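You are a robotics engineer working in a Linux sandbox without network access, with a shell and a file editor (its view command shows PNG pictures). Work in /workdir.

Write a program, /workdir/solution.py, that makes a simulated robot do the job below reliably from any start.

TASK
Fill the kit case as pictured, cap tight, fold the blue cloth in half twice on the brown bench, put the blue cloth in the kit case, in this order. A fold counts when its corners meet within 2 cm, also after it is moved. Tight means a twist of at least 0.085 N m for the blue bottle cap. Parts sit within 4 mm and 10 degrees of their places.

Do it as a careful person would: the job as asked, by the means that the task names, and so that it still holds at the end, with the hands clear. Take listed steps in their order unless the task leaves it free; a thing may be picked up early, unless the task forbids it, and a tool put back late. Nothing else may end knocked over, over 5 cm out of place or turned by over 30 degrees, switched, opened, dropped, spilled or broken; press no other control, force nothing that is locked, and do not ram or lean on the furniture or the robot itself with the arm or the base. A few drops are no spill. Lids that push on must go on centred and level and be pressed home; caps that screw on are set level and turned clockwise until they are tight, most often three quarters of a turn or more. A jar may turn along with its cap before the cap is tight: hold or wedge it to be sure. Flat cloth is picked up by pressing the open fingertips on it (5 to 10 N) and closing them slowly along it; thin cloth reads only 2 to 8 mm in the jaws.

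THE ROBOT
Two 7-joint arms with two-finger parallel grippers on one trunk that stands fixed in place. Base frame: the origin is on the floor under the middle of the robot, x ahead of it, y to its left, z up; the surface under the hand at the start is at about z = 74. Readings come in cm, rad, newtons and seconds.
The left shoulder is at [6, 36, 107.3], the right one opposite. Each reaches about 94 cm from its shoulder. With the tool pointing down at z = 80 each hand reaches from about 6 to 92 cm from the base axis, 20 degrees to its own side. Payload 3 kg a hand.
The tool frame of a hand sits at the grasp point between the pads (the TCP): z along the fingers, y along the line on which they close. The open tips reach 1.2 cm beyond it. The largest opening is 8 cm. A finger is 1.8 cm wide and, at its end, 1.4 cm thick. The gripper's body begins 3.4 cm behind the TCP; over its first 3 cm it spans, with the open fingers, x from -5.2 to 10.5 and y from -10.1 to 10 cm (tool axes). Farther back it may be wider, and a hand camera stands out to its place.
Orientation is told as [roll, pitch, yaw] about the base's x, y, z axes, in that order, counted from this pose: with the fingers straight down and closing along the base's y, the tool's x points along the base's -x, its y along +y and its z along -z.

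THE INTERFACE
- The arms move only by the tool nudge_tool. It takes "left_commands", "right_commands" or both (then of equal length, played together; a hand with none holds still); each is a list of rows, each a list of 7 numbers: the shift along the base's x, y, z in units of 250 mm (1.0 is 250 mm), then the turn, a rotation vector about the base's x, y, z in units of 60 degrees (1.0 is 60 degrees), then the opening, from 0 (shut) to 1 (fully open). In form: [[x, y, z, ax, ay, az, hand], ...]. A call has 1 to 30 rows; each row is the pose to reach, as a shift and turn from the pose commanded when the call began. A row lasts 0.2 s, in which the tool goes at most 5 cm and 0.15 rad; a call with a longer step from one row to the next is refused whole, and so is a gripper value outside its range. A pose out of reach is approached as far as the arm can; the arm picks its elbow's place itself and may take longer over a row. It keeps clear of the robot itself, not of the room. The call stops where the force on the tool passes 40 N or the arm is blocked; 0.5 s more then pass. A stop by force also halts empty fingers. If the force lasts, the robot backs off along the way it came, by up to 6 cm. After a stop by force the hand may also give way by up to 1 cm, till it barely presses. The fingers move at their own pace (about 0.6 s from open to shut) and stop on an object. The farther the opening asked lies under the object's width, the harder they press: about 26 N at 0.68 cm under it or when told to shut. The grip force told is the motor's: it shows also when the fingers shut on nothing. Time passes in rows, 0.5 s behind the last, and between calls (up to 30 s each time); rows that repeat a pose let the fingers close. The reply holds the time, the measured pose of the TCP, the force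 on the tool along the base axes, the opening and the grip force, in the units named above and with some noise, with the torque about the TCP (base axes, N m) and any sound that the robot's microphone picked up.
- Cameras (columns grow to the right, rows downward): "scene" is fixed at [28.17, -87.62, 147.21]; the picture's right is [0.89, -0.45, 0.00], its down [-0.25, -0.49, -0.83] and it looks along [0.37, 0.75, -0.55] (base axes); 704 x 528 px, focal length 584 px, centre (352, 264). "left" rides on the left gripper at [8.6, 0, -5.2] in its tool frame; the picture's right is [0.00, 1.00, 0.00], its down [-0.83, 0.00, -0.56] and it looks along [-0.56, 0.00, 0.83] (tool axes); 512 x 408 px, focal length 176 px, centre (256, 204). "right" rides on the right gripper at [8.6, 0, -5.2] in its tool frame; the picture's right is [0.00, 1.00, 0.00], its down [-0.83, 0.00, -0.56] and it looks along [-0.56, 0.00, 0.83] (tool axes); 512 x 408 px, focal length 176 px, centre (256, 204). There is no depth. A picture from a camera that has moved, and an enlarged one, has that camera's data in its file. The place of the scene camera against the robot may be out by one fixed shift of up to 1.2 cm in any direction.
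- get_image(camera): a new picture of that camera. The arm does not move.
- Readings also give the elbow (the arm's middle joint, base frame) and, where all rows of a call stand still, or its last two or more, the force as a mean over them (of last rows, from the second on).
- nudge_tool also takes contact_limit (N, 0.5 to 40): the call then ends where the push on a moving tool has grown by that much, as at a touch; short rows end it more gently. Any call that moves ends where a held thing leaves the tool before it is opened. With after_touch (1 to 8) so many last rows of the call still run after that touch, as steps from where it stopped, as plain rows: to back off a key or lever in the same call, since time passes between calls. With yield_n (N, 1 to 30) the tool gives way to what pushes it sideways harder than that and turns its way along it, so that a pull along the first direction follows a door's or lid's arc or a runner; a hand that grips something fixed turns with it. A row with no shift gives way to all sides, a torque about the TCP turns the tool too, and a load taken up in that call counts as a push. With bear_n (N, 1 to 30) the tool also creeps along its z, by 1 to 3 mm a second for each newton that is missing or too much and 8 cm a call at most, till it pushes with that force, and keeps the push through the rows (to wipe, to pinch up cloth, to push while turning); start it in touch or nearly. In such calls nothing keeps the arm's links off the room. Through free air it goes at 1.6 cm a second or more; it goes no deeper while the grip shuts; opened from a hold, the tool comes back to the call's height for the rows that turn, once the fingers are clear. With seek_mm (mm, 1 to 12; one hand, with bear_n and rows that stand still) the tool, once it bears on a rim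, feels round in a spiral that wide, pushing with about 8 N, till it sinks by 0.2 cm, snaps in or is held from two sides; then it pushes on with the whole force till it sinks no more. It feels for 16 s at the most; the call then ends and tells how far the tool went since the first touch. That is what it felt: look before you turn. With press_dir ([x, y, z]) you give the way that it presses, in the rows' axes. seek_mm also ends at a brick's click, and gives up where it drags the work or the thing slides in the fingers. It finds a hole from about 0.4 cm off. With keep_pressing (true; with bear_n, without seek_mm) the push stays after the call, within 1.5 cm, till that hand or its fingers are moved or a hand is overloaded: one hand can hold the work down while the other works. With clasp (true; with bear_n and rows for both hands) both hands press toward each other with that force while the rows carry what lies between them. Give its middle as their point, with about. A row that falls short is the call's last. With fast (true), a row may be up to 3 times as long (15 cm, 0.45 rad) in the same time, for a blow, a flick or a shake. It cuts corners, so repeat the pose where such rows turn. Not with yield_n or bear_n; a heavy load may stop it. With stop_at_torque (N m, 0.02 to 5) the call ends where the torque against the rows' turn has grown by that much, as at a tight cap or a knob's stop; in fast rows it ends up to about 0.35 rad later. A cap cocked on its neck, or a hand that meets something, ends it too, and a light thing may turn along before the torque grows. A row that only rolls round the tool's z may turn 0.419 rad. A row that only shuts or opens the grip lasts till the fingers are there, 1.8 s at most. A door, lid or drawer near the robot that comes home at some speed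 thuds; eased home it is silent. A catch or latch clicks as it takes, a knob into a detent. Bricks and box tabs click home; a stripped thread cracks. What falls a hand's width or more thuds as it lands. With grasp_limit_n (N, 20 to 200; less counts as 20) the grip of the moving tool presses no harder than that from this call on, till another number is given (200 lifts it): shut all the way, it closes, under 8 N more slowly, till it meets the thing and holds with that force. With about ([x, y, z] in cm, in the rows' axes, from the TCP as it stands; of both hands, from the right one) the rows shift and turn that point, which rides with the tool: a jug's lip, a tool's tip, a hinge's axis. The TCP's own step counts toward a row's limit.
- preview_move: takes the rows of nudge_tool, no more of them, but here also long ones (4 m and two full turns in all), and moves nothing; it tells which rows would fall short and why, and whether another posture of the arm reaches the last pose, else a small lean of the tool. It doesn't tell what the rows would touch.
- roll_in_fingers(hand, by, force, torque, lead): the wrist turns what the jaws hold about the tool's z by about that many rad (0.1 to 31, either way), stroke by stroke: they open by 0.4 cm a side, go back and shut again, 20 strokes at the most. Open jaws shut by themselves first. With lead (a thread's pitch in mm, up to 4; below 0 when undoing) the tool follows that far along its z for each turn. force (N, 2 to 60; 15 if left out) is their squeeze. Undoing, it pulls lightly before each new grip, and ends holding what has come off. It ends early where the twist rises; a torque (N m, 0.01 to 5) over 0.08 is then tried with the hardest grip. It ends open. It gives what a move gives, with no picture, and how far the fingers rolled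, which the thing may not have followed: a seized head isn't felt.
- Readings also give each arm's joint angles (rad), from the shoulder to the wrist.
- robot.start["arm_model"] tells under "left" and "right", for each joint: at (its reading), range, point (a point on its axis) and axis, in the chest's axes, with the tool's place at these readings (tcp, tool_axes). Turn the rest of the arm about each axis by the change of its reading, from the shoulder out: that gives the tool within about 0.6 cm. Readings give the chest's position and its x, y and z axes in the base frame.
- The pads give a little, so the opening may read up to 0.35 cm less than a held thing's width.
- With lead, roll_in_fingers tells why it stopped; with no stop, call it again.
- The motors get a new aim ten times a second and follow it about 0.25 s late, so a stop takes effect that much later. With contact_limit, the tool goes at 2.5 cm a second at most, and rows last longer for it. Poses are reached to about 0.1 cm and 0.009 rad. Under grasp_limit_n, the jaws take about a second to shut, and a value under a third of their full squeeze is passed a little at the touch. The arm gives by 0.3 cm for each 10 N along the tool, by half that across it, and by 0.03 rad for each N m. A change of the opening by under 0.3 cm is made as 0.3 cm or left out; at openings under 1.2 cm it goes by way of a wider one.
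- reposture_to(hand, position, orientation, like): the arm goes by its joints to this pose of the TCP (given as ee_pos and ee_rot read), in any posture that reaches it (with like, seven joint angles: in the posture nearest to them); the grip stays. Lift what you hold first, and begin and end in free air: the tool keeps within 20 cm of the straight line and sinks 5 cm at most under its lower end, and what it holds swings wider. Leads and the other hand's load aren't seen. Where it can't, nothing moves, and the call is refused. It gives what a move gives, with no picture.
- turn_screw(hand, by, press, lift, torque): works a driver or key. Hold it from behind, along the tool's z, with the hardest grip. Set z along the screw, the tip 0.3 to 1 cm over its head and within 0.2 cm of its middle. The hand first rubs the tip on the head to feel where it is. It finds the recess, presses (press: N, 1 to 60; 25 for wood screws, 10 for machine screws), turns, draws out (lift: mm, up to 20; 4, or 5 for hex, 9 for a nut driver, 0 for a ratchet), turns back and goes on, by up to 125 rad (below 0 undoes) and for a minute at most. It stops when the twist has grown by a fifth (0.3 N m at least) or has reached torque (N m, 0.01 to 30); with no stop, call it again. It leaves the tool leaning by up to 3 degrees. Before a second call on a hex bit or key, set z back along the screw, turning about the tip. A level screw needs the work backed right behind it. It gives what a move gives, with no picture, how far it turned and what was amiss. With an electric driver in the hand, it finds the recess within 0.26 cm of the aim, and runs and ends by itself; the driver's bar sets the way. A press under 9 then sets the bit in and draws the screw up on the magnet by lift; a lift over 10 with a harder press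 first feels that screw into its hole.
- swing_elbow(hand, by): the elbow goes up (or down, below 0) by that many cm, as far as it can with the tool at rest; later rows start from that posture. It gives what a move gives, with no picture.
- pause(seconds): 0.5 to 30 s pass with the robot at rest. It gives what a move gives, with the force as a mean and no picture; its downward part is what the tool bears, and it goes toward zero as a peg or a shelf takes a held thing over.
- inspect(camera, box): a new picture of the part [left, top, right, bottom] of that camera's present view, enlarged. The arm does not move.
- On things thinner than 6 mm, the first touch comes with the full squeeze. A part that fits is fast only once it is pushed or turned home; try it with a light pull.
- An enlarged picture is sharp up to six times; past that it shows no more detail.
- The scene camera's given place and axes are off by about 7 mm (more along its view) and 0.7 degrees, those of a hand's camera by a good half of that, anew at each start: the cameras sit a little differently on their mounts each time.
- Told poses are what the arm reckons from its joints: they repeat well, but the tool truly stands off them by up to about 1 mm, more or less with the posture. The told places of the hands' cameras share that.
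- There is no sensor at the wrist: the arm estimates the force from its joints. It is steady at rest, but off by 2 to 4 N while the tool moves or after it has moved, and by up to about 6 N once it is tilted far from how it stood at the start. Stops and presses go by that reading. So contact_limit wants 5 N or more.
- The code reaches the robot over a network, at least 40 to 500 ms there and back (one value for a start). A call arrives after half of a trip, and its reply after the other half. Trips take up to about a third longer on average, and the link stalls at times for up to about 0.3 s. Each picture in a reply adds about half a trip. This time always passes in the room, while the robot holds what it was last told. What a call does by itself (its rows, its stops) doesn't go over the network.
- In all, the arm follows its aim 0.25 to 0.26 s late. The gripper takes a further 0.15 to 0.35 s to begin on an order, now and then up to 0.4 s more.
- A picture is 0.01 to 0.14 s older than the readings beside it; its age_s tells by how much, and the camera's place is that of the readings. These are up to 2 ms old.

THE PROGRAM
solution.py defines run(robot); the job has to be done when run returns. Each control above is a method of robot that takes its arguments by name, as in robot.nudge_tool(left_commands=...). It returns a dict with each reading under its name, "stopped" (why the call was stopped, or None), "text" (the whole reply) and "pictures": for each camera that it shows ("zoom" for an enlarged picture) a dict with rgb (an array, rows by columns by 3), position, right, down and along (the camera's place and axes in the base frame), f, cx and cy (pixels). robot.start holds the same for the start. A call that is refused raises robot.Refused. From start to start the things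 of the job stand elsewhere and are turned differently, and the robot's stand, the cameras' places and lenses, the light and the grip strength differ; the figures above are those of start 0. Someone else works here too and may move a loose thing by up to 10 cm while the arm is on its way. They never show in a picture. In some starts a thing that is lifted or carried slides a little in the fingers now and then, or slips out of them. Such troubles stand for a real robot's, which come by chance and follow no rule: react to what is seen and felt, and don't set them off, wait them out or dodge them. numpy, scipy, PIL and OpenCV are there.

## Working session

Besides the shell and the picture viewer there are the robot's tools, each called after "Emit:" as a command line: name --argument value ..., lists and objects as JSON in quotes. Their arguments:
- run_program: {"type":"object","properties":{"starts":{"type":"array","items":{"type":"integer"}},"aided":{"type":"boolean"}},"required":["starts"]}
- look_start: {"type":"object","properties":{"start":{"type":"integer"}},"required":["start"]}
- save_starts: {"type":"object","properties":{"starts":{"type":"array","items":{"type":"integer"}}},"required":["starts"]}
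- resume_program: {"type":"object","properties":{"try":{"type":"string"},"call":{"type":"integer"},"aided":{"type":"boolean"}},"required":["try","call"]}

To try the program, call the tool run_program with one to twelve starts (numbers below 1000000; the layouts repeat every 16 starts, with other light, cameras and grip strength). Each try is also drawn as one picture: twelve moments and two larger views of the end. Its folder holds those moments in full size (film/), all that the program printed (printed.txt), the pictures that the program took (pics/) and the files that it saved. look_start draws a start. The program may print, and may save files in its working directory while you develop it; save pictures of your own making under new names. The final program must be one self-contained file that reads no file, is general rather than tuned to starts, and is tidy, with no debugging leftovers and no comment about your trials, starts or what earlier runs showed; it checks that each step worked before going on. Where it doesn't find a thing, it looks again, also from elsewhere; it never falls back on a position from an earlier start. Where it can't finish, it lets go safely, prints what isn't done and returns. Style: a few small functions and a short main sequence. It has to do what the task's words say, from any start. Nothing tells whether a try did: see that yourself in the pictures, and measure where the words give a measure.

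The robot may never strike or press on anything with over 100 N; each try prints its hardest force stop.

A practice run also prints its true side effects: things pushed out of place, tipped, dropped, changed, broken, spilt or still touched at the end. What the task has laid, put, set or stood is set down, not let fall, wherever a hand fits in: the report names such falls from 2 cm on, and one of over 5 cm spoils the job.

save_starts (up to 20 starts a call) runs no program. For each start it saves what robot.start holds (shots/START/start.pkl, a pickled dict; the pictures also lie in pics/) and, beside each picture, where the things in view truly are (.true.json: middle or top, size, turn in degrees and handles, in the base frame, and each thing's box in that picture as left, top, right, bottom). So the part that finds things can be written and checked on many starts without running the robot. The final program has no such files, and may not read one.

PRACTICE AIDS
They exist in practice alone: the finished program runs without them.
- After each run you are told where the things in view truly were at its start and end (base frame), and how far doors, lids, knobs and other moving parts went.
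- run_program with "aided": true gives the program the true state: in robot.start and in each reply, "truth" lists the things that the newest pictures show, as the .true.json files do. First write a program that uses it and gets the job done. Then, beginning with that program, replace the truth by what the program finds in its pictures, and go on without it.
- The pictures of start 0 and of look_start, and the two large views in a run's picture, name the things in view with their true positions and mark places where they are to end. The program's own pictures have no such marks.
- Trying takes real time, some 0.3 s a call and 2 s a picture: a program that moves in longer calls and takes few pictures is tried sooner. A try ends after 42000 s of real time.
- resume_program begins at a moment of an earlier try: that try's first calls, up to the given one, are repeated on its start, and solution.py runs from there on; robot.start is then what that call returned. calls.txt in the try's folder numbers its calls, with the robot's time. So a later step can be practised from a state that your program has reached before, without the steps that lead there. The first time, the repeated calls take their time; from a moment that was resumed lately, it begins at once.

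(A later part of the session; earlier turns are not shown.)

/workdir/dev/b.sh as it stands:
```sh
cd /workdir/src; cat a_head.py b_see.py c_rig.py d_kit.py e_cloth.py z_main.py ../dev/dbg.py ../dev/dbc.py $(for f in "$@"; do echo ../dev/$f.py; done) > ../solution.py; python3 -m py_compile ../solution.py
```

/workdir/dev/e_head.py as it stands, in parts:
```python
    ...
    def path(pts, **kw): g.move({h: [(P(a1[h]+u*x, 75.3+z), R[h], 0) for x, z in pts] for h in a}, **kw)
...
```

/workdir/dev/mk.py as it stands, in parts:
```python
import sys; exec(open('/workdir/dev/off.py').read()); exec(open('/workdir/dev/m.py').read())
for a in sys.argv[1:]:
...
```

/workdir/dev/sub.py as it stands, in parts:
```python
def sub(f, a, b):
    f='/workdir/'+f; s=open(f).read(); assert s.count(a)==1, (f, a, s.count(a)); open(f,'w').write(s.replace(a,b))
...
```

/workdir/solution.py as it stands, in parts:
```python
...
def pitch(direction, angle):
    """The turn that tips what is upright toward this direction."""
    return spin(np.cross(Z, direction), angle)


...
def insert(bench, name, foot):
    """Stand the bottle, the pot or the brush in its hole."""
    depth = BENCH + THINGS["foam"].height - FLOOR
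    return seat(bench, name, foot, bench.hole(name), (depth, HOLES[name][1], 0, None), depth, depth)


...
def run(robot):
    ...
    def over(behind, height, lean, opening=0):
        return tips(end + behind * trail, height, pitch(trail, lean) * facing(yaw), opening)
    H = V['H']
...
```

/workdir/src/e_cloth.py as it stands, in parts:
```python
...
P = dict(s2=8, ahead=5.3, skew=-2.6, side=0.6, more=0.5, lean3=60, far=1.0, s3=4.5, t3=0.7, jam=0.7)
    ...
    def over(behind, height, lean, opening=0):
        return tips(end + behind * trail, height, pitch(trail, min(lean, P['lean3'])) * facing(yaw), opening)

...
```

```bash
cd /workdir && cat src/d_kit.py
```

```text
# ---------------------------------------------------------------- finding the parts

PARTS = ("bottle", "cap", "pot", "lid", "brush")
HOLES = {"bottle": (6.5, 1.83), "pot": (-0.5, 2.0), "brush": (-7.0, 0.59)}  # place along the foam strip, radius
# Of each packed part: its hole, and a height over the case's floor at which a colour then shows.
PACKED = {"bottle": ("bottle", 7.2, "white"), "cap": ("bottle", 7.4, "navy"), "pot": ("pot", 4.3, "red"),
          "lid": ("pot", 4.6, "white"), "brush": ("brush", 3.0, "orange")}
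REACH = 76.0      # from the shoulder, with the fingers down
LOW = 1.68        # least height of a slanting tool over the bench
MOUTHS = {"bottle": (4.55, 1.72, 0, "white"), "pot": (4.37, 1.7, 0, None)}  # the clearest edge of each in its hole
FEELERS = sorted(((0.07 * i, 0.09 * j) for i in range(-6, 7) for j in (0, 1, -1) if not j or abs(i) < 3),
                 key=lambda feeler: np.hypot(feeler[0], 2.5 * feeler[1]))


def clearance(name):
    """So high a part is carried that it drags on nothing, however far it slides in the fingers."""
    return max(THINGS[name].height - THINGS[name].grip + TIP + 0.4, 1.9)


def box_gap(points, centre, yaw, back, front, half):
    """Signed distances from a rectangle that stands at centre and is turned by yaw."""
    along, across = (points - centre) @ way(yaw), (points - centre) @ way(yaw + 90)
    out = np.array([np.maximum(-back - along, along - front), abs(across) - half])
    return np.linalg.norm(np.maximum(out, 0), axis=0) + np.minimum(out.max(0), 0)


class Bench:
    """What has been seen on the bench."""

    def __init__(self, rig):
        self.rig = rig
        self.foam = None                 # latest sighting of the case's foam strip
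        self.loose = dict.fromkeys(PARTS)  # places of the parts that are not yet in the case
        self.stand = None                # place of the brush's block
        self.blocked = []                # (place, yaw) with which the hand met something
        self.tall = np.empty((0, 3))     # points covered by the leaflet and other big pale things
        self.bare = np.empty((0, 3))     # points with bare bench all around

    def find_case(self):
        for x, y in ((46, -32), (62, -32), (32, -32), (46, -12), (46, -50), (54, -25)):
            self.rig.travel("right", at((x, y), 104), 0, 8)
            self.foam = spot(self.rig.look("right"), "foam")
            if self.foam:
                return
        raise Failed("the kit case is not in sight")

    def measure_case(self):
        """Look at the foam strip from straight above."""
        self.rig.choose("right")
        for _ in range(4):
            before = self.foam
            self.rig.travel("right", at(before.place + 8 * way(before.yaw), 92), before.yaw, 8)
            self.foam = spot(self.rig.look("right"), "foam", before.place)
            if not self.foam:
                self.find_case()
            elif gap(self.foam.place, before.place) < 1:
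                return
        raise Failed("the holes in the case cannot be made out")

    def hole(self, name):
        """The middle of the part's hole, on the case's floor."""
        return at(self.foam.place + HOLES[name][0] * way(self.foam.yaw + 90), FLOOR)

    def packed(self):
        return {name: self.hole(name) for name in HOLES if name not in self.loose}

    def level(self, name, place):
        """The height of what a loose part rests on at this place: the foam, the case's floor, its block or the bench."""
        for back, height in ((3, BENCH + THINGS["foam"].height), (23.7, FLOOR)):
            if box_gap(place, self.foam.place, self.foam.yaw, back, 3, 10.3) < 0:
                return height
        return BENCH + 0.5 * (name == "brush" and self.stand is not None and gap(place, self.stand) < 2)

    def shows_packed(self, name):
        (hole, height, colour), view = PACKED[name], self.foam.view
        return np.mean(view.sample(view.masks[colour], self.hole(hole) + lathe((height, 0.3))) == 1) > 0.6

    def survey(self, hand, x, y):
        """Look down from a point given relative to the foam strip, and note what is there."""
        self.rig.travel(hand, within_reach(hand, at(self.foam.place + (x, y, 0), 104)), 0, 8)
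        view, found = self.rig.look(hand), {}
        for name in self.loose:
            taken = [*found.values(), *self.packed().values()]
            fresh = [s for level in (BENCH, FLOOR, BENCH + THINGS["foam"].height)[:1 + 2 * (y < 20)] for s in sightings(view, name, level)
                     if self.level(None, s.place) == level and all(gap(s.place, p) > 2.5 for p in taken)]
            if fresh:
                found[name] = min(fresh, key=lambda s: s.error).place
        self.loose.update(found)
        if hand == "left":
            grid = np.stack(np.meshgrid(np.arange(15, 100.0), np.arange(-10, 70.0), BENCH, indexing="ij"), -1)[:, :, 0]
            pale = np.uint8(view.sample(abs(view.warm) < 0.25, grid) == 1)
            brown = np.uint8(view.sample(view.brown, grid) == 1)
            self.tall = np.r_[self.tall, grid[cv2.morphologyEx(pale, cv2.MORPH_OPEN, np.ones((9, 9))) > 0]]
            self.bare = np.r_[self.bare, grid[cv2.erode(brown, np.ones((7, 7)), borderValue=0) > 0]]
        return found

    def search(self, name):
        for hand, x, y in (("left", -12, 58), ("left", 6, 58), ("left", -19, 42), ("left", -5, 36), ("left", -3, 72),
                           ("left", 14, 48), ("right", -14, 28), ("right", -12, 0), ("right", 2, 14), ("right", 2, -12)):
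            self.rig.choose(hand)
            if name in self.survey(hand, x, y):
                return self.loose[name]
        raise Failed(f"the {name} is not in sight")

    def obstacles(self, name):
        """(points, radius, height) of everything but the named part."""
        things = [(p, THINGS[k].width / 2, THINGS[k].height + 0.5) for k, p in {**self.loose, **self.packed()}.items()
                  if k != name and p is not None]
        case = posed(np.array([(x, y, 0.0) for x in np.linspace(-22, 1.5, 9) for y in np.linspace(-9, 9, 7)]),
                     self.foam.place, self.foam.yaw)
        return things + [(self.stand, 3.2, 2.5), (case, 2.3, RIM - BENCH), (self.tall, 0, 30)]

    def room(self, name, place, yaw):
        """The least gap between a hand that holds the part here and the things around."""
        thing, gaps = THINGS[name], [2.5]
        for points, radius, height in self.obstacles(name):
            boxes = [(1.2, 1.2, thing.width / 2 + 3.4)] * (height > thing.grip - 1.5)
            boxes += [(3.5, 3.5, 10.1), (10.5, 0, 3)] * (height > thing.grip + 3)
            gaps += [np.min(box_gap(points, place, yaw, *box), initial=9) - radius for box in boxes]
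        return min(gaps)

    def best_yaw(self, hand, name, place):
        liked = azimuth(hand, place) + 20
        return max(liked + np.arange(-105, 121, 15), key=lambda yaw: self.room(name, place, yaw) - abs(yaw - liked) / 200
                   - 3 * sum(gap(p, place) < 2 and abs(y - yaw) < 20 for p, y in self.blocked))

    def free_place(self, name, hands, margin, reach=REACH):
        """A bare spot that these hands reach, if possible with this margin to things and to the bench's edge."""
        spots = np.unique(self.bare, axis=0)
        if not len(spots):
            raise Failed(f"there is no room to set the {name} down")
        free = [cdist(spots, np.atleast_2d(points)).min(1, initial=99) - radius for points, radius, _ in self.obstacles(name)]
        merit = np.min(free, 0).clip(max=margin) + 0.2 * (spots[:, 0] - spots[:, 0].min()).clip(max=9)
        for hand in hands:
            away = np.linalg.norm((spots - shoulder(hand))[:, :2], axis=1)
            merit -= 5 * (away - reach + 1).clip(0) + (REACH + 29 - reach - away).clip(0) + away / 100
        return spots[merit.argmax()]

    def route(self, name, start, goal, yaws, free):
        """A way for the carried part's foot, as points and yaws: around other things rather than over them."""
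        thing, routes, obstacles = THINGS[name], [], self.obstacles(name)[:-1]
        count, front = 3 + int(gap(start, goal) / 2 + abs(yaws[1] - yaws[0]) / 60), self.foam.place[0] - 24
        yaws, along = np.linspace(*yaws, count), np.linspace(0, 1, count)
        for share, aside in product((0.2, 0.4), (0, 5, -5, 10, -10, 15, -15)):
            points = start + np.outer(along, goal - start)
            points += np.outer(np.interp(along, (0, share, 1), (0, aside, 0)), way(bearing(goal - start) + 90))
            heights = np.full(count, free)
            for (k, point), (others, radius, height) in product(enumerate(points), obstacles):
                for box, need in (((3.5, 3.5, thing.width / 2 + 3), height + (free if height <= 3 else 1.9)),
                                  ((5, 5, 12), height - thing.grip - 2.4), ((12, 0, 5), height - thing.grip - 2.4)):
                    if need > heights[k] and box_gap(others, point, yaws[k], *box).min() < radius:
                        heights[k] = need
            astray = abs(points[:, 0] - points[:, 0].clip(min(front, start[0], goal[0]), max(start[0], goal[0]))).max()
            points[:, 2] = [BENCH + (heights - 1.5 * abs(np.arange(count) - k)).max() for k in range(count)]
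            routes.append((points[:, 2].sum() + 0.3 * abs(aside) + 50 * astray, points))
        return [points for _, points in sorted(routes, key=lambda route: route[0])], yaws

    def locate(self, hand, name):
        """Hover over the part and measure it; gives the sighting and the yaw to take it with, or None."""
        place, yaw = self.loose[name], self.best_yaw(hand, name, self.loose[name])
        middle, swings = place + 0.6 * THINGS[name].height * Z, [0, -70, 70]
        for _ in range(6):
            least = azimuth(hand, place) - 90
            self.rig.travel(hand, within_reach(hand, at(middle + 3 * way(yaw), HOVER)), np.clip(yaw + swings[0], least, least + 240), 8)
            view = self.rig.look(hand, middle, 12 if swings[0] else 8)
            seen = spot(view, name, place, self.level(name, place))
            if not seen:
                swings.pop(0)
                if swings:
                    continue
                break
            self.loose[name], place, before = seen.place, seen.place, middle
            middle = place + 0.6 * THINGS[name].height * (way(seen.yaw) if seen.lying else Z)
            yaw = least + (seen.yaw - least) % 180 if seen.lying else self.best_yaw(hand, name, place)
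            if gap(middle, before) < 1.5:
                on_cloth = np.mean(view.sample(view.masks["blue"], place + lathe((0, 3))) == 1) > 0.4
                return seen._replace(place=place + 0.15 * on_cloth * Z), yaw
        self.loose[name] = None
        return None


# ---------------------------------------------------------------- handling the parts

def keep(rig, hand, name):
    if not 0.4 * THINGS[name].width < rig.width(hand) < THINGS[name].width + 0.45 or "left the tool" in (rig.state["stopped"] or ""):
        raise Slipped(f"the {name} is not in the fingers")


def lower(rig, hand, z):
    """Go straight down to z or till something is touched; gives the height reached."""
    rig.go(hand, at(rig.aim[hand][0], z), step=0.25, contact_limit=6)
    return rig.pose(hand)[0][2]


def grasp(bench, hand, name, seen, yaw):
    """Shut the fingers on the part; gives its foot relative to the tool, in tool axes."""
    rig, thing = bench.rig, THINGS[name]
    goal = seen.place + (thing.grip * way(seen.yaw) + max(thing.width / 2, 1.35) * Z if seen.lying else thing.grip * Z)
    rig.travel(hand, at(goal, HOVER - 2), yaw, thing.width + 2)
    if rig.go(hand, goal + 0.2 * Z, contact_limit=8):
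        bench.blocked.append((seen.place, yaw))
        raise Slipped(f"the hand cannot get at the {name}")
    rig.settle(hand, goal, facing(yaw))
    rig.go(hand, opening=0)
    keep(rig, hand, name)
    position, rotation = rig.pose(hand)
    return rotation.inv().apply(seen.place - position) * (1, 0, 1)


def carry(bench, hand, name, foot, place, yaw, free):
    """Carry the held part, with this much free under it, till its foot is over the place."""
    rig, goal = bench.rig, place - facing(yaw).apply(foot) + free * Z
    start = rig.aim[hand][0]
    routes, yaws = bench.route(name, start, goal, (rig.yaw(hand), yaw), free)
    reached = [gap(p, shoulder(hand)) for p in (start, goal)]
    points = min(routes, key=lambda route: not all(min(32, *reached) - 0.1 < gap(p, shoulder(hand)) < max(REACH, *reached) + 0.1 for p in route))
    points = points + foot[2] * Z
    lift = [(p, None, 0) for p in (start + 0.4 * Z, at(start, max(points[0, 2], start[2] + 0.4)))]
    stopped = rig.move({hand: lift + [(p, facing(y), 0) for p, y in zip(points[1:], yaws[1:])]}, step=2.6)
    keep(rig, hand, name)
    if "force" in stopped:
        raise Slipped(f"the way of the {name} is blocked")
    rig.settle(hand, goal, facing(yaw))
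    keep(rig, hand, name)


def check_hold(rig, hand, name, foot):
    """Look at the held part; gives the picture, the way from the tool to the part's foot, and its tilt if it shows."""
    position, rotation = rig.pose(hand)
    view = rig.look(hand, position - 2.5 * Z, 8)
    seen, tilt = see_held(view, name, position, position + rotation.apply(foot))
    return view, seen - position, tilt


def unload(rig, hand):
    """Draw back from a press till the hand barely touches."""
    rig.go(hand, rig.aim[hand][0] + 0.033 * max(rig.state[hand + "_contact_force"][2], 0) * Z)
    rig.sync(hand)


def let_go(rig, hand, name):
    """Open gently, back out along the fingers and rise."""
    width = THINGS[name].width
    rig.move({hand: [(None, None, width + more) for more in (-0.2, 0.3, 0.8, 1.5, 2)]})
    rig.sync(hand)
    clear = rig.aim[hand][0] - 5 * rig.aim[hand][1].apply(Z)
    rig.move({hand: [(clear, None, None), (at(clear, HOVER), None, None)]}, step=2)


def set_down(bench, hand, name, foot):
    """Stand the held part on a free spot that both hands reach, righting it if it has swung in the fingers."""
    rig, place = bench.rig, bench.free_place(name, SIDE, 8)
    yaw = bench.best_yaw(hand, name, place)
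    carry(bench, hand, name, foot, place, yaw, clearance(name))
    _, down, tilt = check_hold(rig, hand, name, foot)
    righting = pitch(way(yaw), np.clip(tilt, -25, 25) if tilt and abs(tilt) > 3.5 and name in HOLES else 0)
    goal = place - righting.apply(down)
    rig.go(hand, goal + 0.8 * Z, righting * facing(yaw), step=1)
    lower(rig, hand, goal[2] - 0.1)
    keep(rig, hand, name)
    let_go(rig, hand, name)
    bench.loose[name] = place


def quarter_turn(rig, hand, name, grip, yaw, toward, rest):
    """Take the part aslant and swing it so that its side toward the yaw (1) or away from it (-1) comes up."""
    first, sweep = 51 if toward > 0 else -32, np.interp(rest, (LOW, 2.4), (83, 90))
    level, slant, swung = (pitch(way(yaw), angle) * facing(yaw) for angle in (0, first, first - toward * sweep))
    rig.go(hand, opening=THINGS[name].width + 0.8, rows=3, hold=1)
    rig.move({hand: [(rig.aim[hand][0] + 0.2 * Z, level, None), (grip + 0.2 * Z, level, None), (None, slant, None)]}, step=1)
    rig.settle(hand, grip, slant)
    rig.go(hand, opening=0)
    rig.move({hand: [(grip + Z, slant, 0), (at(grip, BENCH + rest + 1.2), level, 0), (None, swung, 0)]}, step=1.5)
    keep(rig, hand, name)
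    rig.go(hand, at(grip, BENCH + max(rest - 0.4 * (rest > 3), LOW)), step=0.12, contact_limit=6)


def stand_up(bench, hand, name, seen, yaw):
    """Lay a fallen part in a clear spot and swing it upright, by way of its side if it is upside down."""
    rig, thing = bench.rig, THINGS[name]
    place, below = bench.free_place(name, [hand], 14, reach=64), grasp(bench, hand, name, seen, yaw) * Z
    toward = np.sign(way(yaw) @ way(seen.yaw)) if seen.lying else 1
    yaw, axis = azimuth(hand, place) - 90, max(thing.width / 2, LOW)
    carry(bench, hand, name, below, place, yaw, 2.5)
    lower(rig, hand, BENCH + below[2])
    if not seen.lying:
        high = max(thing.height / 2, LOW)
        quarter_turn(rig, hand, name, place + high * Z, yaw, 1, max(thing.width / 2 + 0.2, LOW))
        place = place + (high - thing.height + thing.grip) * way(yaw)
    quarter_turn(rig, hand, name, place + axis * Z, yaw, toward, max(thing.grip, LOW))
    let_go(rig, hand, name)
    bench.loose[name] = place


def fetch(bench, name):
    """Get the part upright into the right hand; gives its foot in tool axes."""
    fallen = False
    for _ in range(8):
        place = bench.search(name) if bench.loose[name] is None else bench.loose[name]
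        reach = REACH + 4 * (gap(place, shoulder("left")) < 31)
        use_left = gap(place, shoulder("right")) > reach or fallen and 31 < gap(place, shoulder("left")) < REACH - 6
        hand = "left" if use_left else "right"
        bench.rig.choose(hand)
        seen, yaw = bench.locate(hand, name) or (None, None)
        if seen is None:
            continue
        askew = seen.lying or upside_down(name, seen)
        if askew and (use_left or fallen):
            stand_up(bench, hand, name, seen, yaw)
        elif use_left:
            set_down(bench, hand, name, grasp(bench, hand, name, seen, yaw))
        elif not askew and gap(seen.place, shoulder(hand)) < reach + 1:
            return grasp(bench, hand, name, seen, yaw)
        fallen = askew and not (use_left or fallen)
    raise Failed(f"the {name} could not be picked up")


def seat(bench, name, foot, base, edge, height, depth):
    """Set the held part into or onto the thing with this edge, feeling around at this height till it sinks by depth."""
    rig, yaw = bench.rig, bench.foam.yaw + 90
    carry(bench, "right", name, foot, base + height * Z, yaw, clearance(name))
    for feelers in (FEELERS[:7], FEELERS):
        view, down, tilt = check_hold(rig, "right", name, foot)
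        base, clearly = see_seat(view, [edge], base)
        if tilt is None or abs(tilt) > (5 if name in HOLES else 12) or clearly < 0.25:
            break
        middle = base + height * Z - down
        for along, across in feelers:
            point = middle + along * way(yaw) + across * way(yaw + 90) + 0.5 * Z
            if rig.go("right", point, facing(yaw), contact_limit=8):
                break
            rig.settle("right", point, facing(yaw))
            reached = lower(rig, "right", middle[2] - depth - 0.5)
            keep(rig, "right", name)
            if reached < middle[2] - 0.6 * depth:
                return True
            rig.go("right", point)
        rig.go("right", rig.aim["right"][0] + 1.5 * Z)
    return False


def insert(bench, name, foot):
    """Stand the bottle, the pot or the brush in its hole."""
    depth = BENCH + THINGS["foam"].height - FLOOR
    return seat(bench, name, foot, bench.hole(name), (depth, HOLES[name][1], 0, None), depth, depth)


def put_on(bench, name, foot, depth):
    """Set the cap on the bottle or the lid on the pot."""
    jar = PACKED[name][0]
    return seat(bench, name, foot, bench.hole(jar), MOUTHS[jar], THINGS[jar].height, depth)


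def tight(rig):
    """Does the pressed cap resist a short turn with well over the twist asked for?"""
    return "torque" in rig.go("right", None, spin(Z, -6) * rig.aim["right"][1], rows=3, bear_n=22, stop_at_torque=0.13)


def screw_on(bench, name, foot):
    """Turn the cap home in strokes, pressing down so that the bottle does not turn along."""
    rig = bench.rig
    if not put_on(bench, name, foot, 0.9):
        return False
    start = at(rig.pose("right")[0], FLOOR + THINGS["bottle"].height + 0.4)
    for stroke in range(7):
        if stroke:
            rig.move({"right": [(None, facing(yaw), 4) for yaw in (35, 140)]}, turn=0.145)
            rig.settle("right", start - min(0.15 * stroke, 0.4) * Z, facing(140))
            rig.go("right", opening=0)
        rig.move({"right": [(None, None, 0)] * 4 + [(None, facing(yaw), 0) for yaw in (35, -70)]}, turn=0.145, bear_n=20)
        keep(rig, "right", name)
        done = stroke >= 2 and tight(rig) and tight(rig)
        unload(rig, "right")
        if done:
            return True
        rig.go("right", opening=4)
    raise Failed("the cap is not tight")


def press_on(bench, name, foot):
    """Press the lid onto the pot till it clicks."""
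    rig = bench.rig
    rig.sounds = ""
    if not put_on(bench, name, foot, 0.55):
        return False
    for force in (28, 30):
        if "snap" not in rig.sounds and "click" not in rig.sounds:
            rig.go("right", rows=12, bear_n=force)
            unload(rig, "right")
    return "snap" in rig.sounds or "click" in rig.sounds


def retake(bench, name):
    """Take up a part that has come to its place by a slip, so as to set it properly."""
    jar = PACKED[name][0]
    place = bench.hole(jar) + (name != jar) * (THINGS[jar].height - THINGS[name].height / 2) * Z
    return grasp(bench, "right", name, Sighting(0, place, 0, False, None, None), bench.foam.yaw + 90)


def pack(bench, name, put_home):
    """Fetch a part and put it home; after a slip, find it again and start over."""
    take = fetch
    for _ in range(10):
        try:
            foot = take(bench, name)
            home = put_home(bench, name, foot)
            if home:
                let_go(bench.rig, "right", name)
                bench.loose[name] = None
            else:
                set_down(bench, "right", name, foot)
        except Slipped as trouble:
            print(f"Trying again: {trouble}.")
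            bench.rig.withdraw()
            home, bench.loose[name] = False, None
        bench.measure_case()
        take = retake if bench.shows_packed(name) else fetch
        if home and take is retake:
            del bench.loose[name]
            return
    raise Failed(f"the {name} is not in its place")


def look_around(rig):
    """Find the case and the parts, and true up both hand cameras on them."""
    bench = Bench(rig)
    rig.park("left")
    for _ in range(3):
        bench.find_case()
        if rig.calibrate("right", "foam", bench.foam.place, ((-90, 4, 100), (-90, 1, 90), (0, 8, 91), (90, 1, 90), (90, 4, 100))):
            break
    bench.measure_case()
    rig.park("right")
    for _ in range(3):
        bench.survey("left", 6, 58)
        if rig.calibrate("left", "pot", bench.search("pot"), ((-45, -3, 97), (-90, 1, 91), (0, -6, 91), (90, 1, 91), (0, 6, 91))):
            break
    bench.stand = bench.search("brush")
    for name in PARTS:
        if bench.loose[name] is None:
            bench.search(name)
    return bench


def fill_case(bench):
    for name, finish in zip(PARTS, (insert, screw_on, insert, press_on, insert)):
        pack(bench, name, finish)
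```

```bash
cd /workdir && ls dev && cat dev/dbg.py dev/dbc.py dev/v.py dev/k.sh dev/d2.py dev/j.sh; diff dev/e_cloth_v3.py src/e_cloth.py; ls dev/e_cloth*
```

```text
b.sh
col.py
d.py
d2.py
dbc.py
dbg.py
e1.py
e10.py
e11.py
e12.py
e13.py
e14.py
e15.py
e2.py
e3.py
e4.py
e5.py
e6.py
e7.py
e8.py
e9.py
e_cloth_v1.py
e_cloth_v2.py
e_cloth_v3.py
e_cloth_v4.py
e_head.py
f1.py
f2.py
f3.py
f4.py
f5.py
f6.py
film.py
g1.py
g2.py
grid.py
h0.py
h1.py
h10.py
h11.py
h12.py
h13.py
h2.py
h3.py
h4.py
h5.py
h6.py
h7.py
h8.py
h9.py
j.sh
k.sh
l.sh
last.py
lastn.py
lib0.py
logs.sh
m.py
mk.py
multi.py
o1.py
o2.py
o3.py
o4.py
o5.py
o6.py
o7.py
off.py
pp.py
r.sh
r1.py
sh.py
sheet.py
side.py
sub.py
t.sh
t1.py
t2.py
t3.py
t4.py
t5.py
ta.py
table.py
v.py
vis.py
vs.py


import os, builtins, functools
_log = open('log.txt', 'w'); TRUTH = {}; RIG = []
import re; VAR = int((re.findall(r'start(\d+)', os.getcwd()) or [0])[-1])//16
np.set_printoptions(precision=2, suppress=True, linewidth=200)
def print(*a): builtins.print('%.0f' % RIG[0].state['clock'] if RIG else '', *a, file=_log, flush=True)
def _note(r):
    for t in r.get('truth') or []:
        if 'centre' in t and t['name'] != 'brush block': TRUTH[t['name'].split()[-1]] = t
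class Spy:
    def __init__(s, robot): s.r = robot; s.start = robot.start; s.Refused = robot.Refused; s.n = 0; _note(robot.start)
    def __getattr__(s, name):
        def call(**kw):
            r = getattr(s.r, name)(**kw); _note(r); s.n += 1
            st = r.get('stopped') or ''
            if st and 'as much as was asked' not in st and 'torque grew' not in st: print('STOP #%d' % s.n, st[:130])
            for l in r['text'].split('\n'):
                if l.startswith('heard') or 'out of reach' in l or 'seek_mm' in kw and ('felt' in l or 'sank' in l or 'seek' in l): print('  #%d' % s.n, l[:170])
            return r
        return call
_init = Rig.__init__
def _i(s, robot): _init(s, Spy(robot)); RIG.append(s)
Rig.__init__ = _i
def wrap(owner, name, after=None, before=None):
    f = getattr(owner, name) if owner else globals()[name]
    def g(*a, **k):
        if before: before(*a)
        r = f(*a, **k)
        if after: after(r, *a)
        return r
    setattr(owner, name, g) if owner else globals().__setitem__(name, g)
def terr(n, p): return (p[:2]-TRUTH[n]['centre'][:2]) if n in TRUTH else p[:2]
def tstate(n): return '%s %s tilt %s yaw %s' % (n, TRUTH[n]['centre'], TRUTH[n]['tilt'], TRUTH[n]['yaw']) if n in TRUTH else n
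HELD = {}
wrap(Rig, 'calibrate', lambda r, s, h, *a: r or print('CAL FAILED', h))
wrap(Bench, 'search', lambda r, s, n: TRUTH and np.abs(terr(n, r)).max() > 1 and print('search #%d' % s.rig.robot.n, n, terr(n, r)))
wrap(Bench, 'locate', lambda r, s, h, n: print('locate #%d' % s.rig.robot.n, h, n, *(('NONE', tstate(n)) if r is None else (terr(n, r[0].place), int(r[1]), 'LYING %.0f' % r[0].yaw if r[0].lying else ''))))
def _hold(r, rig, h, n, foot):
    p, R = rig.pose(h); d = R.inv().apply(r[1]) - foot
    if r[2] is None or abs(r[2]) > 3.5 or abs(d).max() > 0.29: print('  HOLD #%d' % rig.robot.n, n, d, r[2], *(('true', R.inv().apply(TRUTH[n]['centre']-p)+THINGS[n].height/2*Z-foot, TRUTH[n]['tilt']) if TRUTH else ()))
wrap(None, 'check_hold', _hold)
LOWS = []; SEEN = []
wrap(None, 'lower', lambda r, *a: LOWS.append(r))
wrap(None, 'see_seat', lambda r, v, e, p: SEEN.append('%s %.2f' % ((r[0]-p)[:2], r[1])))
wrap(None, 'seat', lambda r, b, n, *a: print('  seat' if r and len(LOWS) < 4 else '  SEAT', n, r, len(LOWS), np.array(LOWS[-3:]), SEEN[-1]), lambda *a: LOWS.clear())
wrap(None, 'tight', lambda r, rig: r or print('  tight', r, rig.pose('right')[0]))
wrap(Bench, 'shows_packed', lambda r, s, n: r or print('  NOT PACKED', tstate(n)))
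def _j(r, s, h):
    j = np.array(s.state[h + '_joint angles'])
    if max(abs(j[2]), abs(j[4])) > 0.7 and not np.allclose(HELD.get(h, 0), j, atol=.25): print('  JOINTS #%d' % s.robot.n, h, j); HELD[h] = j


def OC(): return np.array(TRUTH['cloth']['own_corners'])
def S2(tag, r=None):
    if 'cloth' not in TRUTH: return print(tag, r and r.size.round(1))
    t = TRUTH['cloth']; c = OC()[[3, 0, 1, 2]]; d = c[1:]-c[0]
    print(tag, 'x', *['%4.1f' % v for v in d[:, 0]], ' y', *['%4.1f' % v for v in d[:, 1]], ' z', *['%3.1f' % v for v in d[:, 2]], 'top %.1f' % (t['top_z']-74), r and r.size.round(1), 'SP %.1f' % cdist(c, c).max())
wrap(None, 'pinch', lambda r, rig, h, *a: print('  shut #%d' % rig.robot.n, h, rig.width(h)))
def _sv(r, b, near, size, h):
    if h == 0.3: print('f1err', *((OC()[0]-OC()[3]).round(1), (OC()[1]-OC()[2]).round(1)) if TRUTH else (), r.size.round(1))
    if h > 0.4: S2('case ' if h > 0.8 else 'fold2', r)
wrap(None, 'survey_cloth', _sv)
wrap(None, 'keep_cloth', None, lambda rig, *h: (rig.state['stopped'] or min(map(rig.width, h)) < 0.15) and print('keep #%d' % rig.robot.n, [rig.width(k) for k in h]))

VS = [dict(a=5, b=6.5), dict(a=4.2, b=8)]
def run(robot):
    rig = Rig(robot); bench = look_around(rig)
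    v = VS[VAR % len(VS)]; P.update(v); v and print('variant', v)
    PINCHES[2] = (P.get('a', 5), *PINCHES[2][1:]); PINCHES[4] = (P.get('b', 5), *PINCHES[4][1:])
    try: attempt(stow, bench, attempt(fold_leftward, bench, attempt(fold_toward_robot, bench)))
    except Failed as e: print('FAILED', e)
def _pk(r, b, h, near, aim, inward, rot, layers):
    if layers > 1: b.rig.look(h, r, 7)
    if layers == 4: S2('pinched')
wrap(None, 'catch', _pk)
cd /workdir; for d in $(ls -d runs/$1_* | sort -t t -k3 -n); do echo "== ${d##*start} seats $(grep -i '  seat' $d/log.txt | awk '{printf "%s ", $5}') shut $(grep '  shut' $d/log.txt | awk '{printf "%s ", $NF}')"; grep -vE '  shut|  seat|locate.*\] -?[0-9]* $' $d/log.txt | grep -E "${2:-.}" | cut -d' ' -f2- | cut -c1-${3:-140}; done
import sys,glob,re,numpy as np
def P(l): 
    m=re.search(r' x (.*) y (.*) z (.*) top (\S+) .*SP (\S+)',l); return [np.array(g.split(),float) for g in m.groups()]
f=lambda a:' '.join('%d'%round(10*v) for v in a)
for run in sys.argv[1:]:
  rows=[]
  for d in glob.glob(f'/workdir/runs/{run}_*'):
    L=open(d+'/log.txt').read().split('\n'); v=''.join(l.split('variant')[1] for l in L if 'variant' in l).replace("'",'').replace(' ','')
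    S=[l for l in L if ' SP ' in l]; C=[l for l in S if 'case' in l]; B=[l for l in S if 'fold2' in l]; Q=[l for l in S if 'pinched' in l]; sh=[l.split()[-1] for l in L if '  shut' in l]
    if not C or not B: rows.append(f"{v} {d.split('start')[1]} -- {sh}"); continue
    b,c=P(B[-1]),P(C[-1]); q=P(Q[-1]) if Q else b; k=[i for i,l in enumerate(L) if 'f1err' in l][0]; sh=[l.split()[-1] for l in L[k:] if '  shut' in l]
    rows.append(f"{v} {d.split('start')[1]} B {f(b[0])}|{f(b[1])} ={b[4][0]} dP {f(q[0]-b[0])}|{f(q[1]-b[1])} C {f(c[0])}|{f(c[1])} ={c[4][0]} w{' '.join(sh)}")
  print('\n'.join(sorted(rows)))
cd /workdir; for r in $(seq -f %03g $1 $2); do echo "$r $(ls -d runs/${r}_* | sed 's/.*start//') $(cat runs/${r}_*/log.txt | cut -d' ' -f2- | tr '\n' ' ' | sed 's/  */ /g; s/\[ /[/g; s/ \]/]/g; s/shut #[0-9]* [a-z]*/w/g')"; done
dev/e_cloth_v1.py
dev/e_cloth_v2.py
dev/e_cloth_v3.py
dev/e_cloth_v4.py
```

```bash
cd /workdir && diff dev/e_cloth_v2.py src/e_cloth.py; cat dev/sub.py; python3 dev/d2.py 082 | cut -c1-200; ls runs | tail -5; ls runs/082_start12
```

```text
5c5
< CLOTH = 30.3  # length of its sides
---
> CLOTH, BUNDLE, COMPARTMENT = 30.3, (15.8, 15.8), 20.7  # sides of the spread cloth, the folded one and its place in the case
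8c8
< P = dict(s2=8, ahead=5.0, skew=-2.3, side=0.6, more=0.6, H3=2, lean3=12, far=1.0)
---
> P = dict(s2=8, ahead=5.3, skew=-2.6, side=0.6, more=0.5, lean3=60, far=1.0, s3=4.5, t3=0.7, jam=0.7)
45,52c45,58
< def survey_cloth(bench, near, z, height=0.1):
<     """Look down on the cloth from the height z; gives the rectangle around it."""
<     bench.rig.choose("right")
<     bench.rig.travel("right", within_reach("right", at(near + (9 - (z - BENCH) / 4) * X, z)), 0, 8)
<     rim = cloth_rim(bench, "right", height=height)
<     middle, _, angle = cv2.minAreaRect(np.float32(rim[:, :2]))
<     yaw = (angle + 45) % 90 - 45
<     return Patch(at(middle, BENCH), yaw, np.array([np.ptp(rim @ way(yaw + a)) for a in (0, 90)]), rim)
---
> def survey_cloth(bench, near, size, height):
>     """Look straight down on the cloth, which should be of about this size; gives the rectangle around it."""
>     rig, z = bench.rig, 82 + 0.8 * max(size)
>     rig.choose("right")
>     for shift in (0 * X, 0 * X, 0 * X, 12 * Y, 10 * X, -12 * Y, 0 * X):
>         rig.travel("right", within_reach("right", at(near + shift + (9 - (z - BENCH) / 4) * X, z)), 0, 8)
>         with suppress(Slipped):
>             rim = cloth_rim(bench, "right", height=height)
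>             middle, _, angle = cv2.minAreaRect(np.float32(rim[:, :2]))
>             yaw, moved, near = (angle + 45) % 90 - 45, gap(middle, near + shift), at(middle, BENCH)
>             sides = np.array([np.ptp(rim @ way(yaw + a)) for a in (0, 90)])
>             if moved < 2.5 and abs(sides - size).max() < 3.5:
>                 return Patch(near, yaw, sides, rim)
>     raise Failed("the cloth does not lie as it should")
84c90
<     """Look closely at the cloth and pinch it where aim(rim) says; after a miss, press a little deeper."""
---
>     """Look closely at the cloth and pinch it where aim(rim) says: deeper after a miss, wider if a kink jams the jaws."""
92c98,101
<         if holds_cloth(rig, hand, max(layers, 2)):
---
>         if rig.width(hand) > P['jam'] and span < 7:
>             rig.go(hand, *tips(pin - span / 2 * inward, 1, rotation, span), rows=3, hold=2)
>             pin = pinch(rig, hand, outside, inward, rotation, span + 1.2, depth + deeper)
>         if rig.width(hand) > 0.16:
98,103c107,108
< def holds_cloth(rig, hand, layers):
<     return rig.width(hand) > 0.06 * layers + 0.04
< 
< 
< def keep_cloth(rig, hand, layers):
<     if not holds_cloth(rig, hand, layers):
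---
> def keep_cloth(rig, *hands):
>     if min(map(rig.width, hands)) < 0.08:
110,117c115,116
<     for shift in (0 * X, 0 * X, 0 * X, 12 * Y, 10 * X, -12 * Y):
<         try:
<             cloth = survey_cloth(bench, near + shift, 106)
<         except Slipped:
<             continue
<         near, moved = cloth.middle, gap(cloth.middle, near + shift)
<         if abs(cloth.size - CLOTH).max() > 4 or moved > 2:
<             continue
---
>     for _ in range(3):
>         cloth = survey_cloth(bench, near, (CLOTH, CLOTH), 0.1)
120,123c119,122
<         spot, rotation = near + 11 * way(cloth.yaw), facing(cloth.yaw)
<         rig.travel("right", at(spot, HOVER), cloth.yaw)
<         rig.go("right", at(spot + 8 * X, touch(rig, "right", spot, rotation, 8) - 0.1), step=0.5, contact_limit=20)
<     raise Failed("the cloth does not lie spread within reach")
---
>         near, point = cloth.middle + 8 * X, cloth.middle + 11 * way(cloth.yaw)
>         rig.travel("right", at(point, HOVER), cloth.yaw)
>         rig.go("right", at(point + 8 * X, touch(rig, "right", point, facing(cloth.yaw), 8) - 0.1), step=0.5, contact_limit=20)
>     raise Failed("the cloth is out of reach")
137a137,138
>         if not opening:
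>             keep_cloth(rig, *SIDE)
141,142c142,143
<     both([(start, 3, cloth.yaw, 0), (start + 4 * u, 15, cloth.yaw, 0), (start + 4 * u, drop + 1.5, cloth.yaw, 0),
<           (foot, drop + 1.5, 0, 0)], step=2.5, hold=3)
---
>     both([(start, 3, cloth.yaw, 0)], step=2.5)
>     both([(start + 4 * u, 15, cloth.yaw, 0), (start + 4 * u, drop + 1.5, cloth.yaw, 0), (foot, drop + 1.5, 0, 0)], step=2.5, hold=3)
144,146c145,147
<     lower = [corner(cloth_rim(bench, hand, foot + 2 * X + k * CLOTH / 2 * Y), 135 * k) for hand, k in SIDE.items()]
<     yaw = bearing(lower[0] - lower[1]) - 90 + P['skew']
<     end, u = sum(lower) / 2 + P['ahead'] * way(yaw) + P['side'] * Y, way(yaw)
---
>     ends = [corner(cloth_rim(bench, hand, foot + 2 * X + k * CLOTH / 2 * Y), 135 * k) for hand, k in SIDE.items()]
>     yaw = bearing(ends[0] - ends[1]) - 90 + P['skew']
>     end, u = sum(ends) / 2 + P['ahead'] * way(yaw) + P['side'] * Y, way(yaw)
150c151,161
<     return [corner(cloth_rim(bench, hand, near + 3 * u, 0.3), yaw - P['skew'] + 135 * SIDE[hand]) for hand, near in zip(SIDE, lower)]
---
>     return sum(ends) / 2 + CLOTH / 4 * u
> 
> 
> def near_corners(bench, cloth):
>     """The two corners toward the robot, left one first, each seen from straight above."""
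>     ends = []
>     for angle in (cloth.yaw + 135, cloth.yaw - 135):
>         rough = corner(cloth.rim, angle)
>         bench.rig.travel("left", at(rough + LENS[0] * way(cloth.yaw), 86), cloth.yaw, 8)
>         ends.append(corner(cloth_rim(bench, "left", rough - 3 * way(angle), 0.3), angle))
>     return ends
153c164
< def fold_leftward(bench, ends):
---
> def fold_leftward(bench, middle):
155c166,169
<     rig, v = bench.rig, unit(ends[0] - ends[1])
---
>     rig, cloth = bench.rig, survey_cloth(bench, middle, (CLOTH / 2, CLOTH), 0.3)
>     rig.choose("left")
>     ends = near_corners(bench, cloth)
>     v = unit(ends[0] - ends[1])
158d171
<     rig.choose("left")
166a180
>     keep_cloth(rig, "left")
171c185
<     return survey_cloth(bench, hinge + CLOTH / 4 * v, 94, 0.5)
---
>     return smooth(bench, hinge + CLOTH / 4 * v)
174,175c188,193
< def pat(rig, point, yaw, level):
<     rig.move({"right": [tips(point, level + height, facing(yaw), 1.5) for height in (7, 5, 4, 3, 2, 1.3, 0.8, 0.5, 0.35)]}, hold=3)
---
> def smooth(bench, middle):
>     """Pat the bundle's loose corners down; gives its middle."""
>     bundle = survey_cloth(bench, middle, BUNDLE, 0.5)
>     point = corner(bundle.rim, bundle.yaw + 135) - 2.8 * way(bundle.yaw + 135)
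>     bench.rig.move({"right": [tips(point, height, facing(0), 1.5) for height in (7, 5, 4, 3, 2, 1.3, 0.8, 0.5, 0.35)]}, hold=3)
>     return bundle.middle
178c196
< def stow(bench, bundle):
---
> def stow(bench, middle):
180,184c198,203
<     rig, u, v = bench.rig, way(bundle.yaw), way(bundle.yaw + 90)
<     near = corner(bundle.rim, bundle.yaw + 135) + CLOTH / 4 * u - CLOTH / 2 * v
<     pin = catch(bench, "right", near, lambda rim: edge(rim, near, v) - 0.3 * v, v, facing(bundle.yaw), 4)
<     yaw = bench.foam.yaw
<     home, rotation, trail = bench.foam.place - 13.35 * way(yaw), facing(yaw), way(yaw + 90)
---
>     bench.measure_case()
>     rig, yaw, bundle = bench.rig, bench.foam.yaw, survey_cloth(bench, middle, BUNDLE, 0.5)
>     u, v, taken = way(bundle.yaw), way(bundle.yaw + 90), facing(bundle.yaw)
>     near = corner(bundle.rim, bundle.yaw + 135) + P['s3'] * u - CLOTH / 2 * v
>     pin = catch(bench, "right", near, lambda rim: edge(rim, near, v) - 0.3 * v, v, pitch(v, P['t3']) * taken, 4)
>     home, trail = bench.foam.place - 13.35 * way(yaw), way(yaw + 90)
186,194c205,217
<     rig.move({"right": [tips(pin, 3, facing(bundle.yaw)), tips(pin + 2.5 * v, 11.5, facing(bundle.yaw)),
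<                         tips(end + 16.5 * trail, 11.5, rotation)]}, step=1.5)
<     keep_cloth(rig, "right", 4)
<     H = P['H3'] + 0.4; rotation2 = pitch(trail, P['lean3']) * rotation
<     rig.move({"right": [tips(end + 12.5 * trail, 6, rotation), tips(end + 5 * trail, 5, rotation),
<                         tips(end + trail, H + 0.6, rotation2), tips(end, H, rotation2)]}, step=1.2)
<     rig.go("right", *tips(end - 3 * trail, H, rotation2, 7), rows=4, hold=2)
<     rig.go("right", *tips(end - 3 * trail, 12, rotation, 7), step=1.5)
<     return survey_cloth(bench, home, 94, 0.9)
---
> 
>     def over(behind, height, lean, opening=0):
>         return tips(end + behind * trail, height, pitch(trail, min(lean, P['lean3'])) * facing(yaw), opening)
> 
>     rig.move({"right": [tips(pin, 3, taken), tips(pin + 2.5 * v, 11.5, taken), over(16.5, 11.5, 60)]}, step=1.5)
>     keep_cloth(rig, "right")
>     rig.move({"right": [over(14, 8, 45), over(12.5, 6, 35), over(5, 5, 30), over(1, 3, 15), over(0, 2.4, 12)]}, step=1.2)
>     rig.go("right", *over(-3, 2.4, 12, 7), rows=4, hold=2)
>     rig.go("right", *over(-3, 12, 0, 7), step=1.5)
>     bundle = survey_cloth(bench, home, BUNDLE, 0.9)
>     if box_gap(bundle.rim, home, yaw, *[COMPARTMENT / 2] * 3).max() > 1:
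>         raise Failed("the cloth hangs over the case's rim")
>     return bundle
def sub(f, a, b):
    f='/workdir/'+f; s=open(f).read(); assert s.count(a)==1, (f, a, s.count(a)); open(f,'w').write(s.replace(a,b))
def between(f, a, b, new):
    f='/workdir/'+f; s=open(f).read(); i=s.index(a); j=s.index(b,i) if b else len(s); open(f,'w').write(s[:i]+new+s[j:])
{s3:4.5} 17 B -10 -11 -2|3 9 6 =1.8 dP 0 0 0|0 0 0 C -17 -14 -9|-1 -2 -14 =1.8 w0.5 0.5
{s3:4.5} 19 B 6 8 0|0 0 -8 =1.4 dP 0 0 0|0 0 0 C 3 11 1|-1 0 -14 =1.7 w0.44 0.64
{s3:4.5} 21 B 2 0 -1|2 4 1 =0.8 dP 0 0 0|0 0 0 C 3 1 -1|-1 -2 -14 =1.6 w0.32 0.44
{s3:4.5} 28 B -5 -3 0|4 15 9 =1.7 dP 0 0 0|0 0 0 C -3 -1 -1|0 14 -2 =1.7 w0.31 0.59
{s3:4.5} 30 B 3 9 3|2 12 3 =1.6 dP 0 0 0|0 0 0 C 2 8 2|1 3 -10 =1.4 w0.83 0.42
{s3:4.5} 31 -- ['0.0', '0.19', '0.23', '1.06']
{s3:5.5} 0 B 3 10 2|6 8 0 =1.3 dP 0 0 0|0 0 0 C -2 5 4|-1 0 -10 =1.4 w0.38 0.48
{s3:5.5} 10 B 2 -1 1|5 7 2 =1.0 dP 0 0 0|0 0 0 C -3 1 -1|0 1 -11 =1.4 w0.34 0.35
{s3:5.5} 12 B 5 -2 0|4 16 13 =1.6 dP 0 0 0|0 0 0 C 6 9 -4|0 -2 -32 =3.4 w0.34 0.29
{s3:5.5} 3 B 6 9 3|5 5 1 =1.5 dP 0 0 0|0 0 0 C 3 9 4|-1 -1 -12 =1.4 w0.31 0.53
{s3:5.5} 4 B 8 2 0|6 5 2 =1.0 dP 0 0 0|0 0 0 C 5 6 2|2 3 -9 =1.3 w0.3 0.37
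{s3:5.5} 7 B 2 -7 -12|9 6 0 =2.5 dP 0 0 0|0 0 0 C -8 -21 -33|16 8 -25 =4.8 w0.41 0.26 0.42
097_start31
097_start4
097_start7
098_start0
099_start0
calls.txt
film
film.png
log.txt
pics
printed.txt
solution.py
```

```bash
cd /workdir && cat > /tmp/ed.py <<'EOF'
import sys; sys.path.insert(0,'/workdir/dev')
from sub import *
f='src/e_cloth.py'
sub(f,"more=0.5, lean3=60, far=1.0, s3=4.5, t3=0.7, jam=0.7)","more=0.6, lean3=12, far=1.0, s3=4.5, t3=0.7, jam=1.0)")
sub(f,"pitch(trail, min(lean, P['lean3']))","pitch(trail, lean)")
sub(f,"over(16.5, 11.5, 60)]","over(16.5, 11.5, 0)]")
sub(f,"[over(14, 8, 45), over(12.5, 6, 35), over(5, 5, 30), over(1, 3, 15), over(0, 2.4, 12)]","[over(12.5, 6, 0), over(5, 5, 0), over(1, 3, 12), over(0, 2.4, 12)]")
EOF
python3 /tmp/ed.py && sh dev/b.sh && wc -l solution.py
```

```text
1229 solution.py
```

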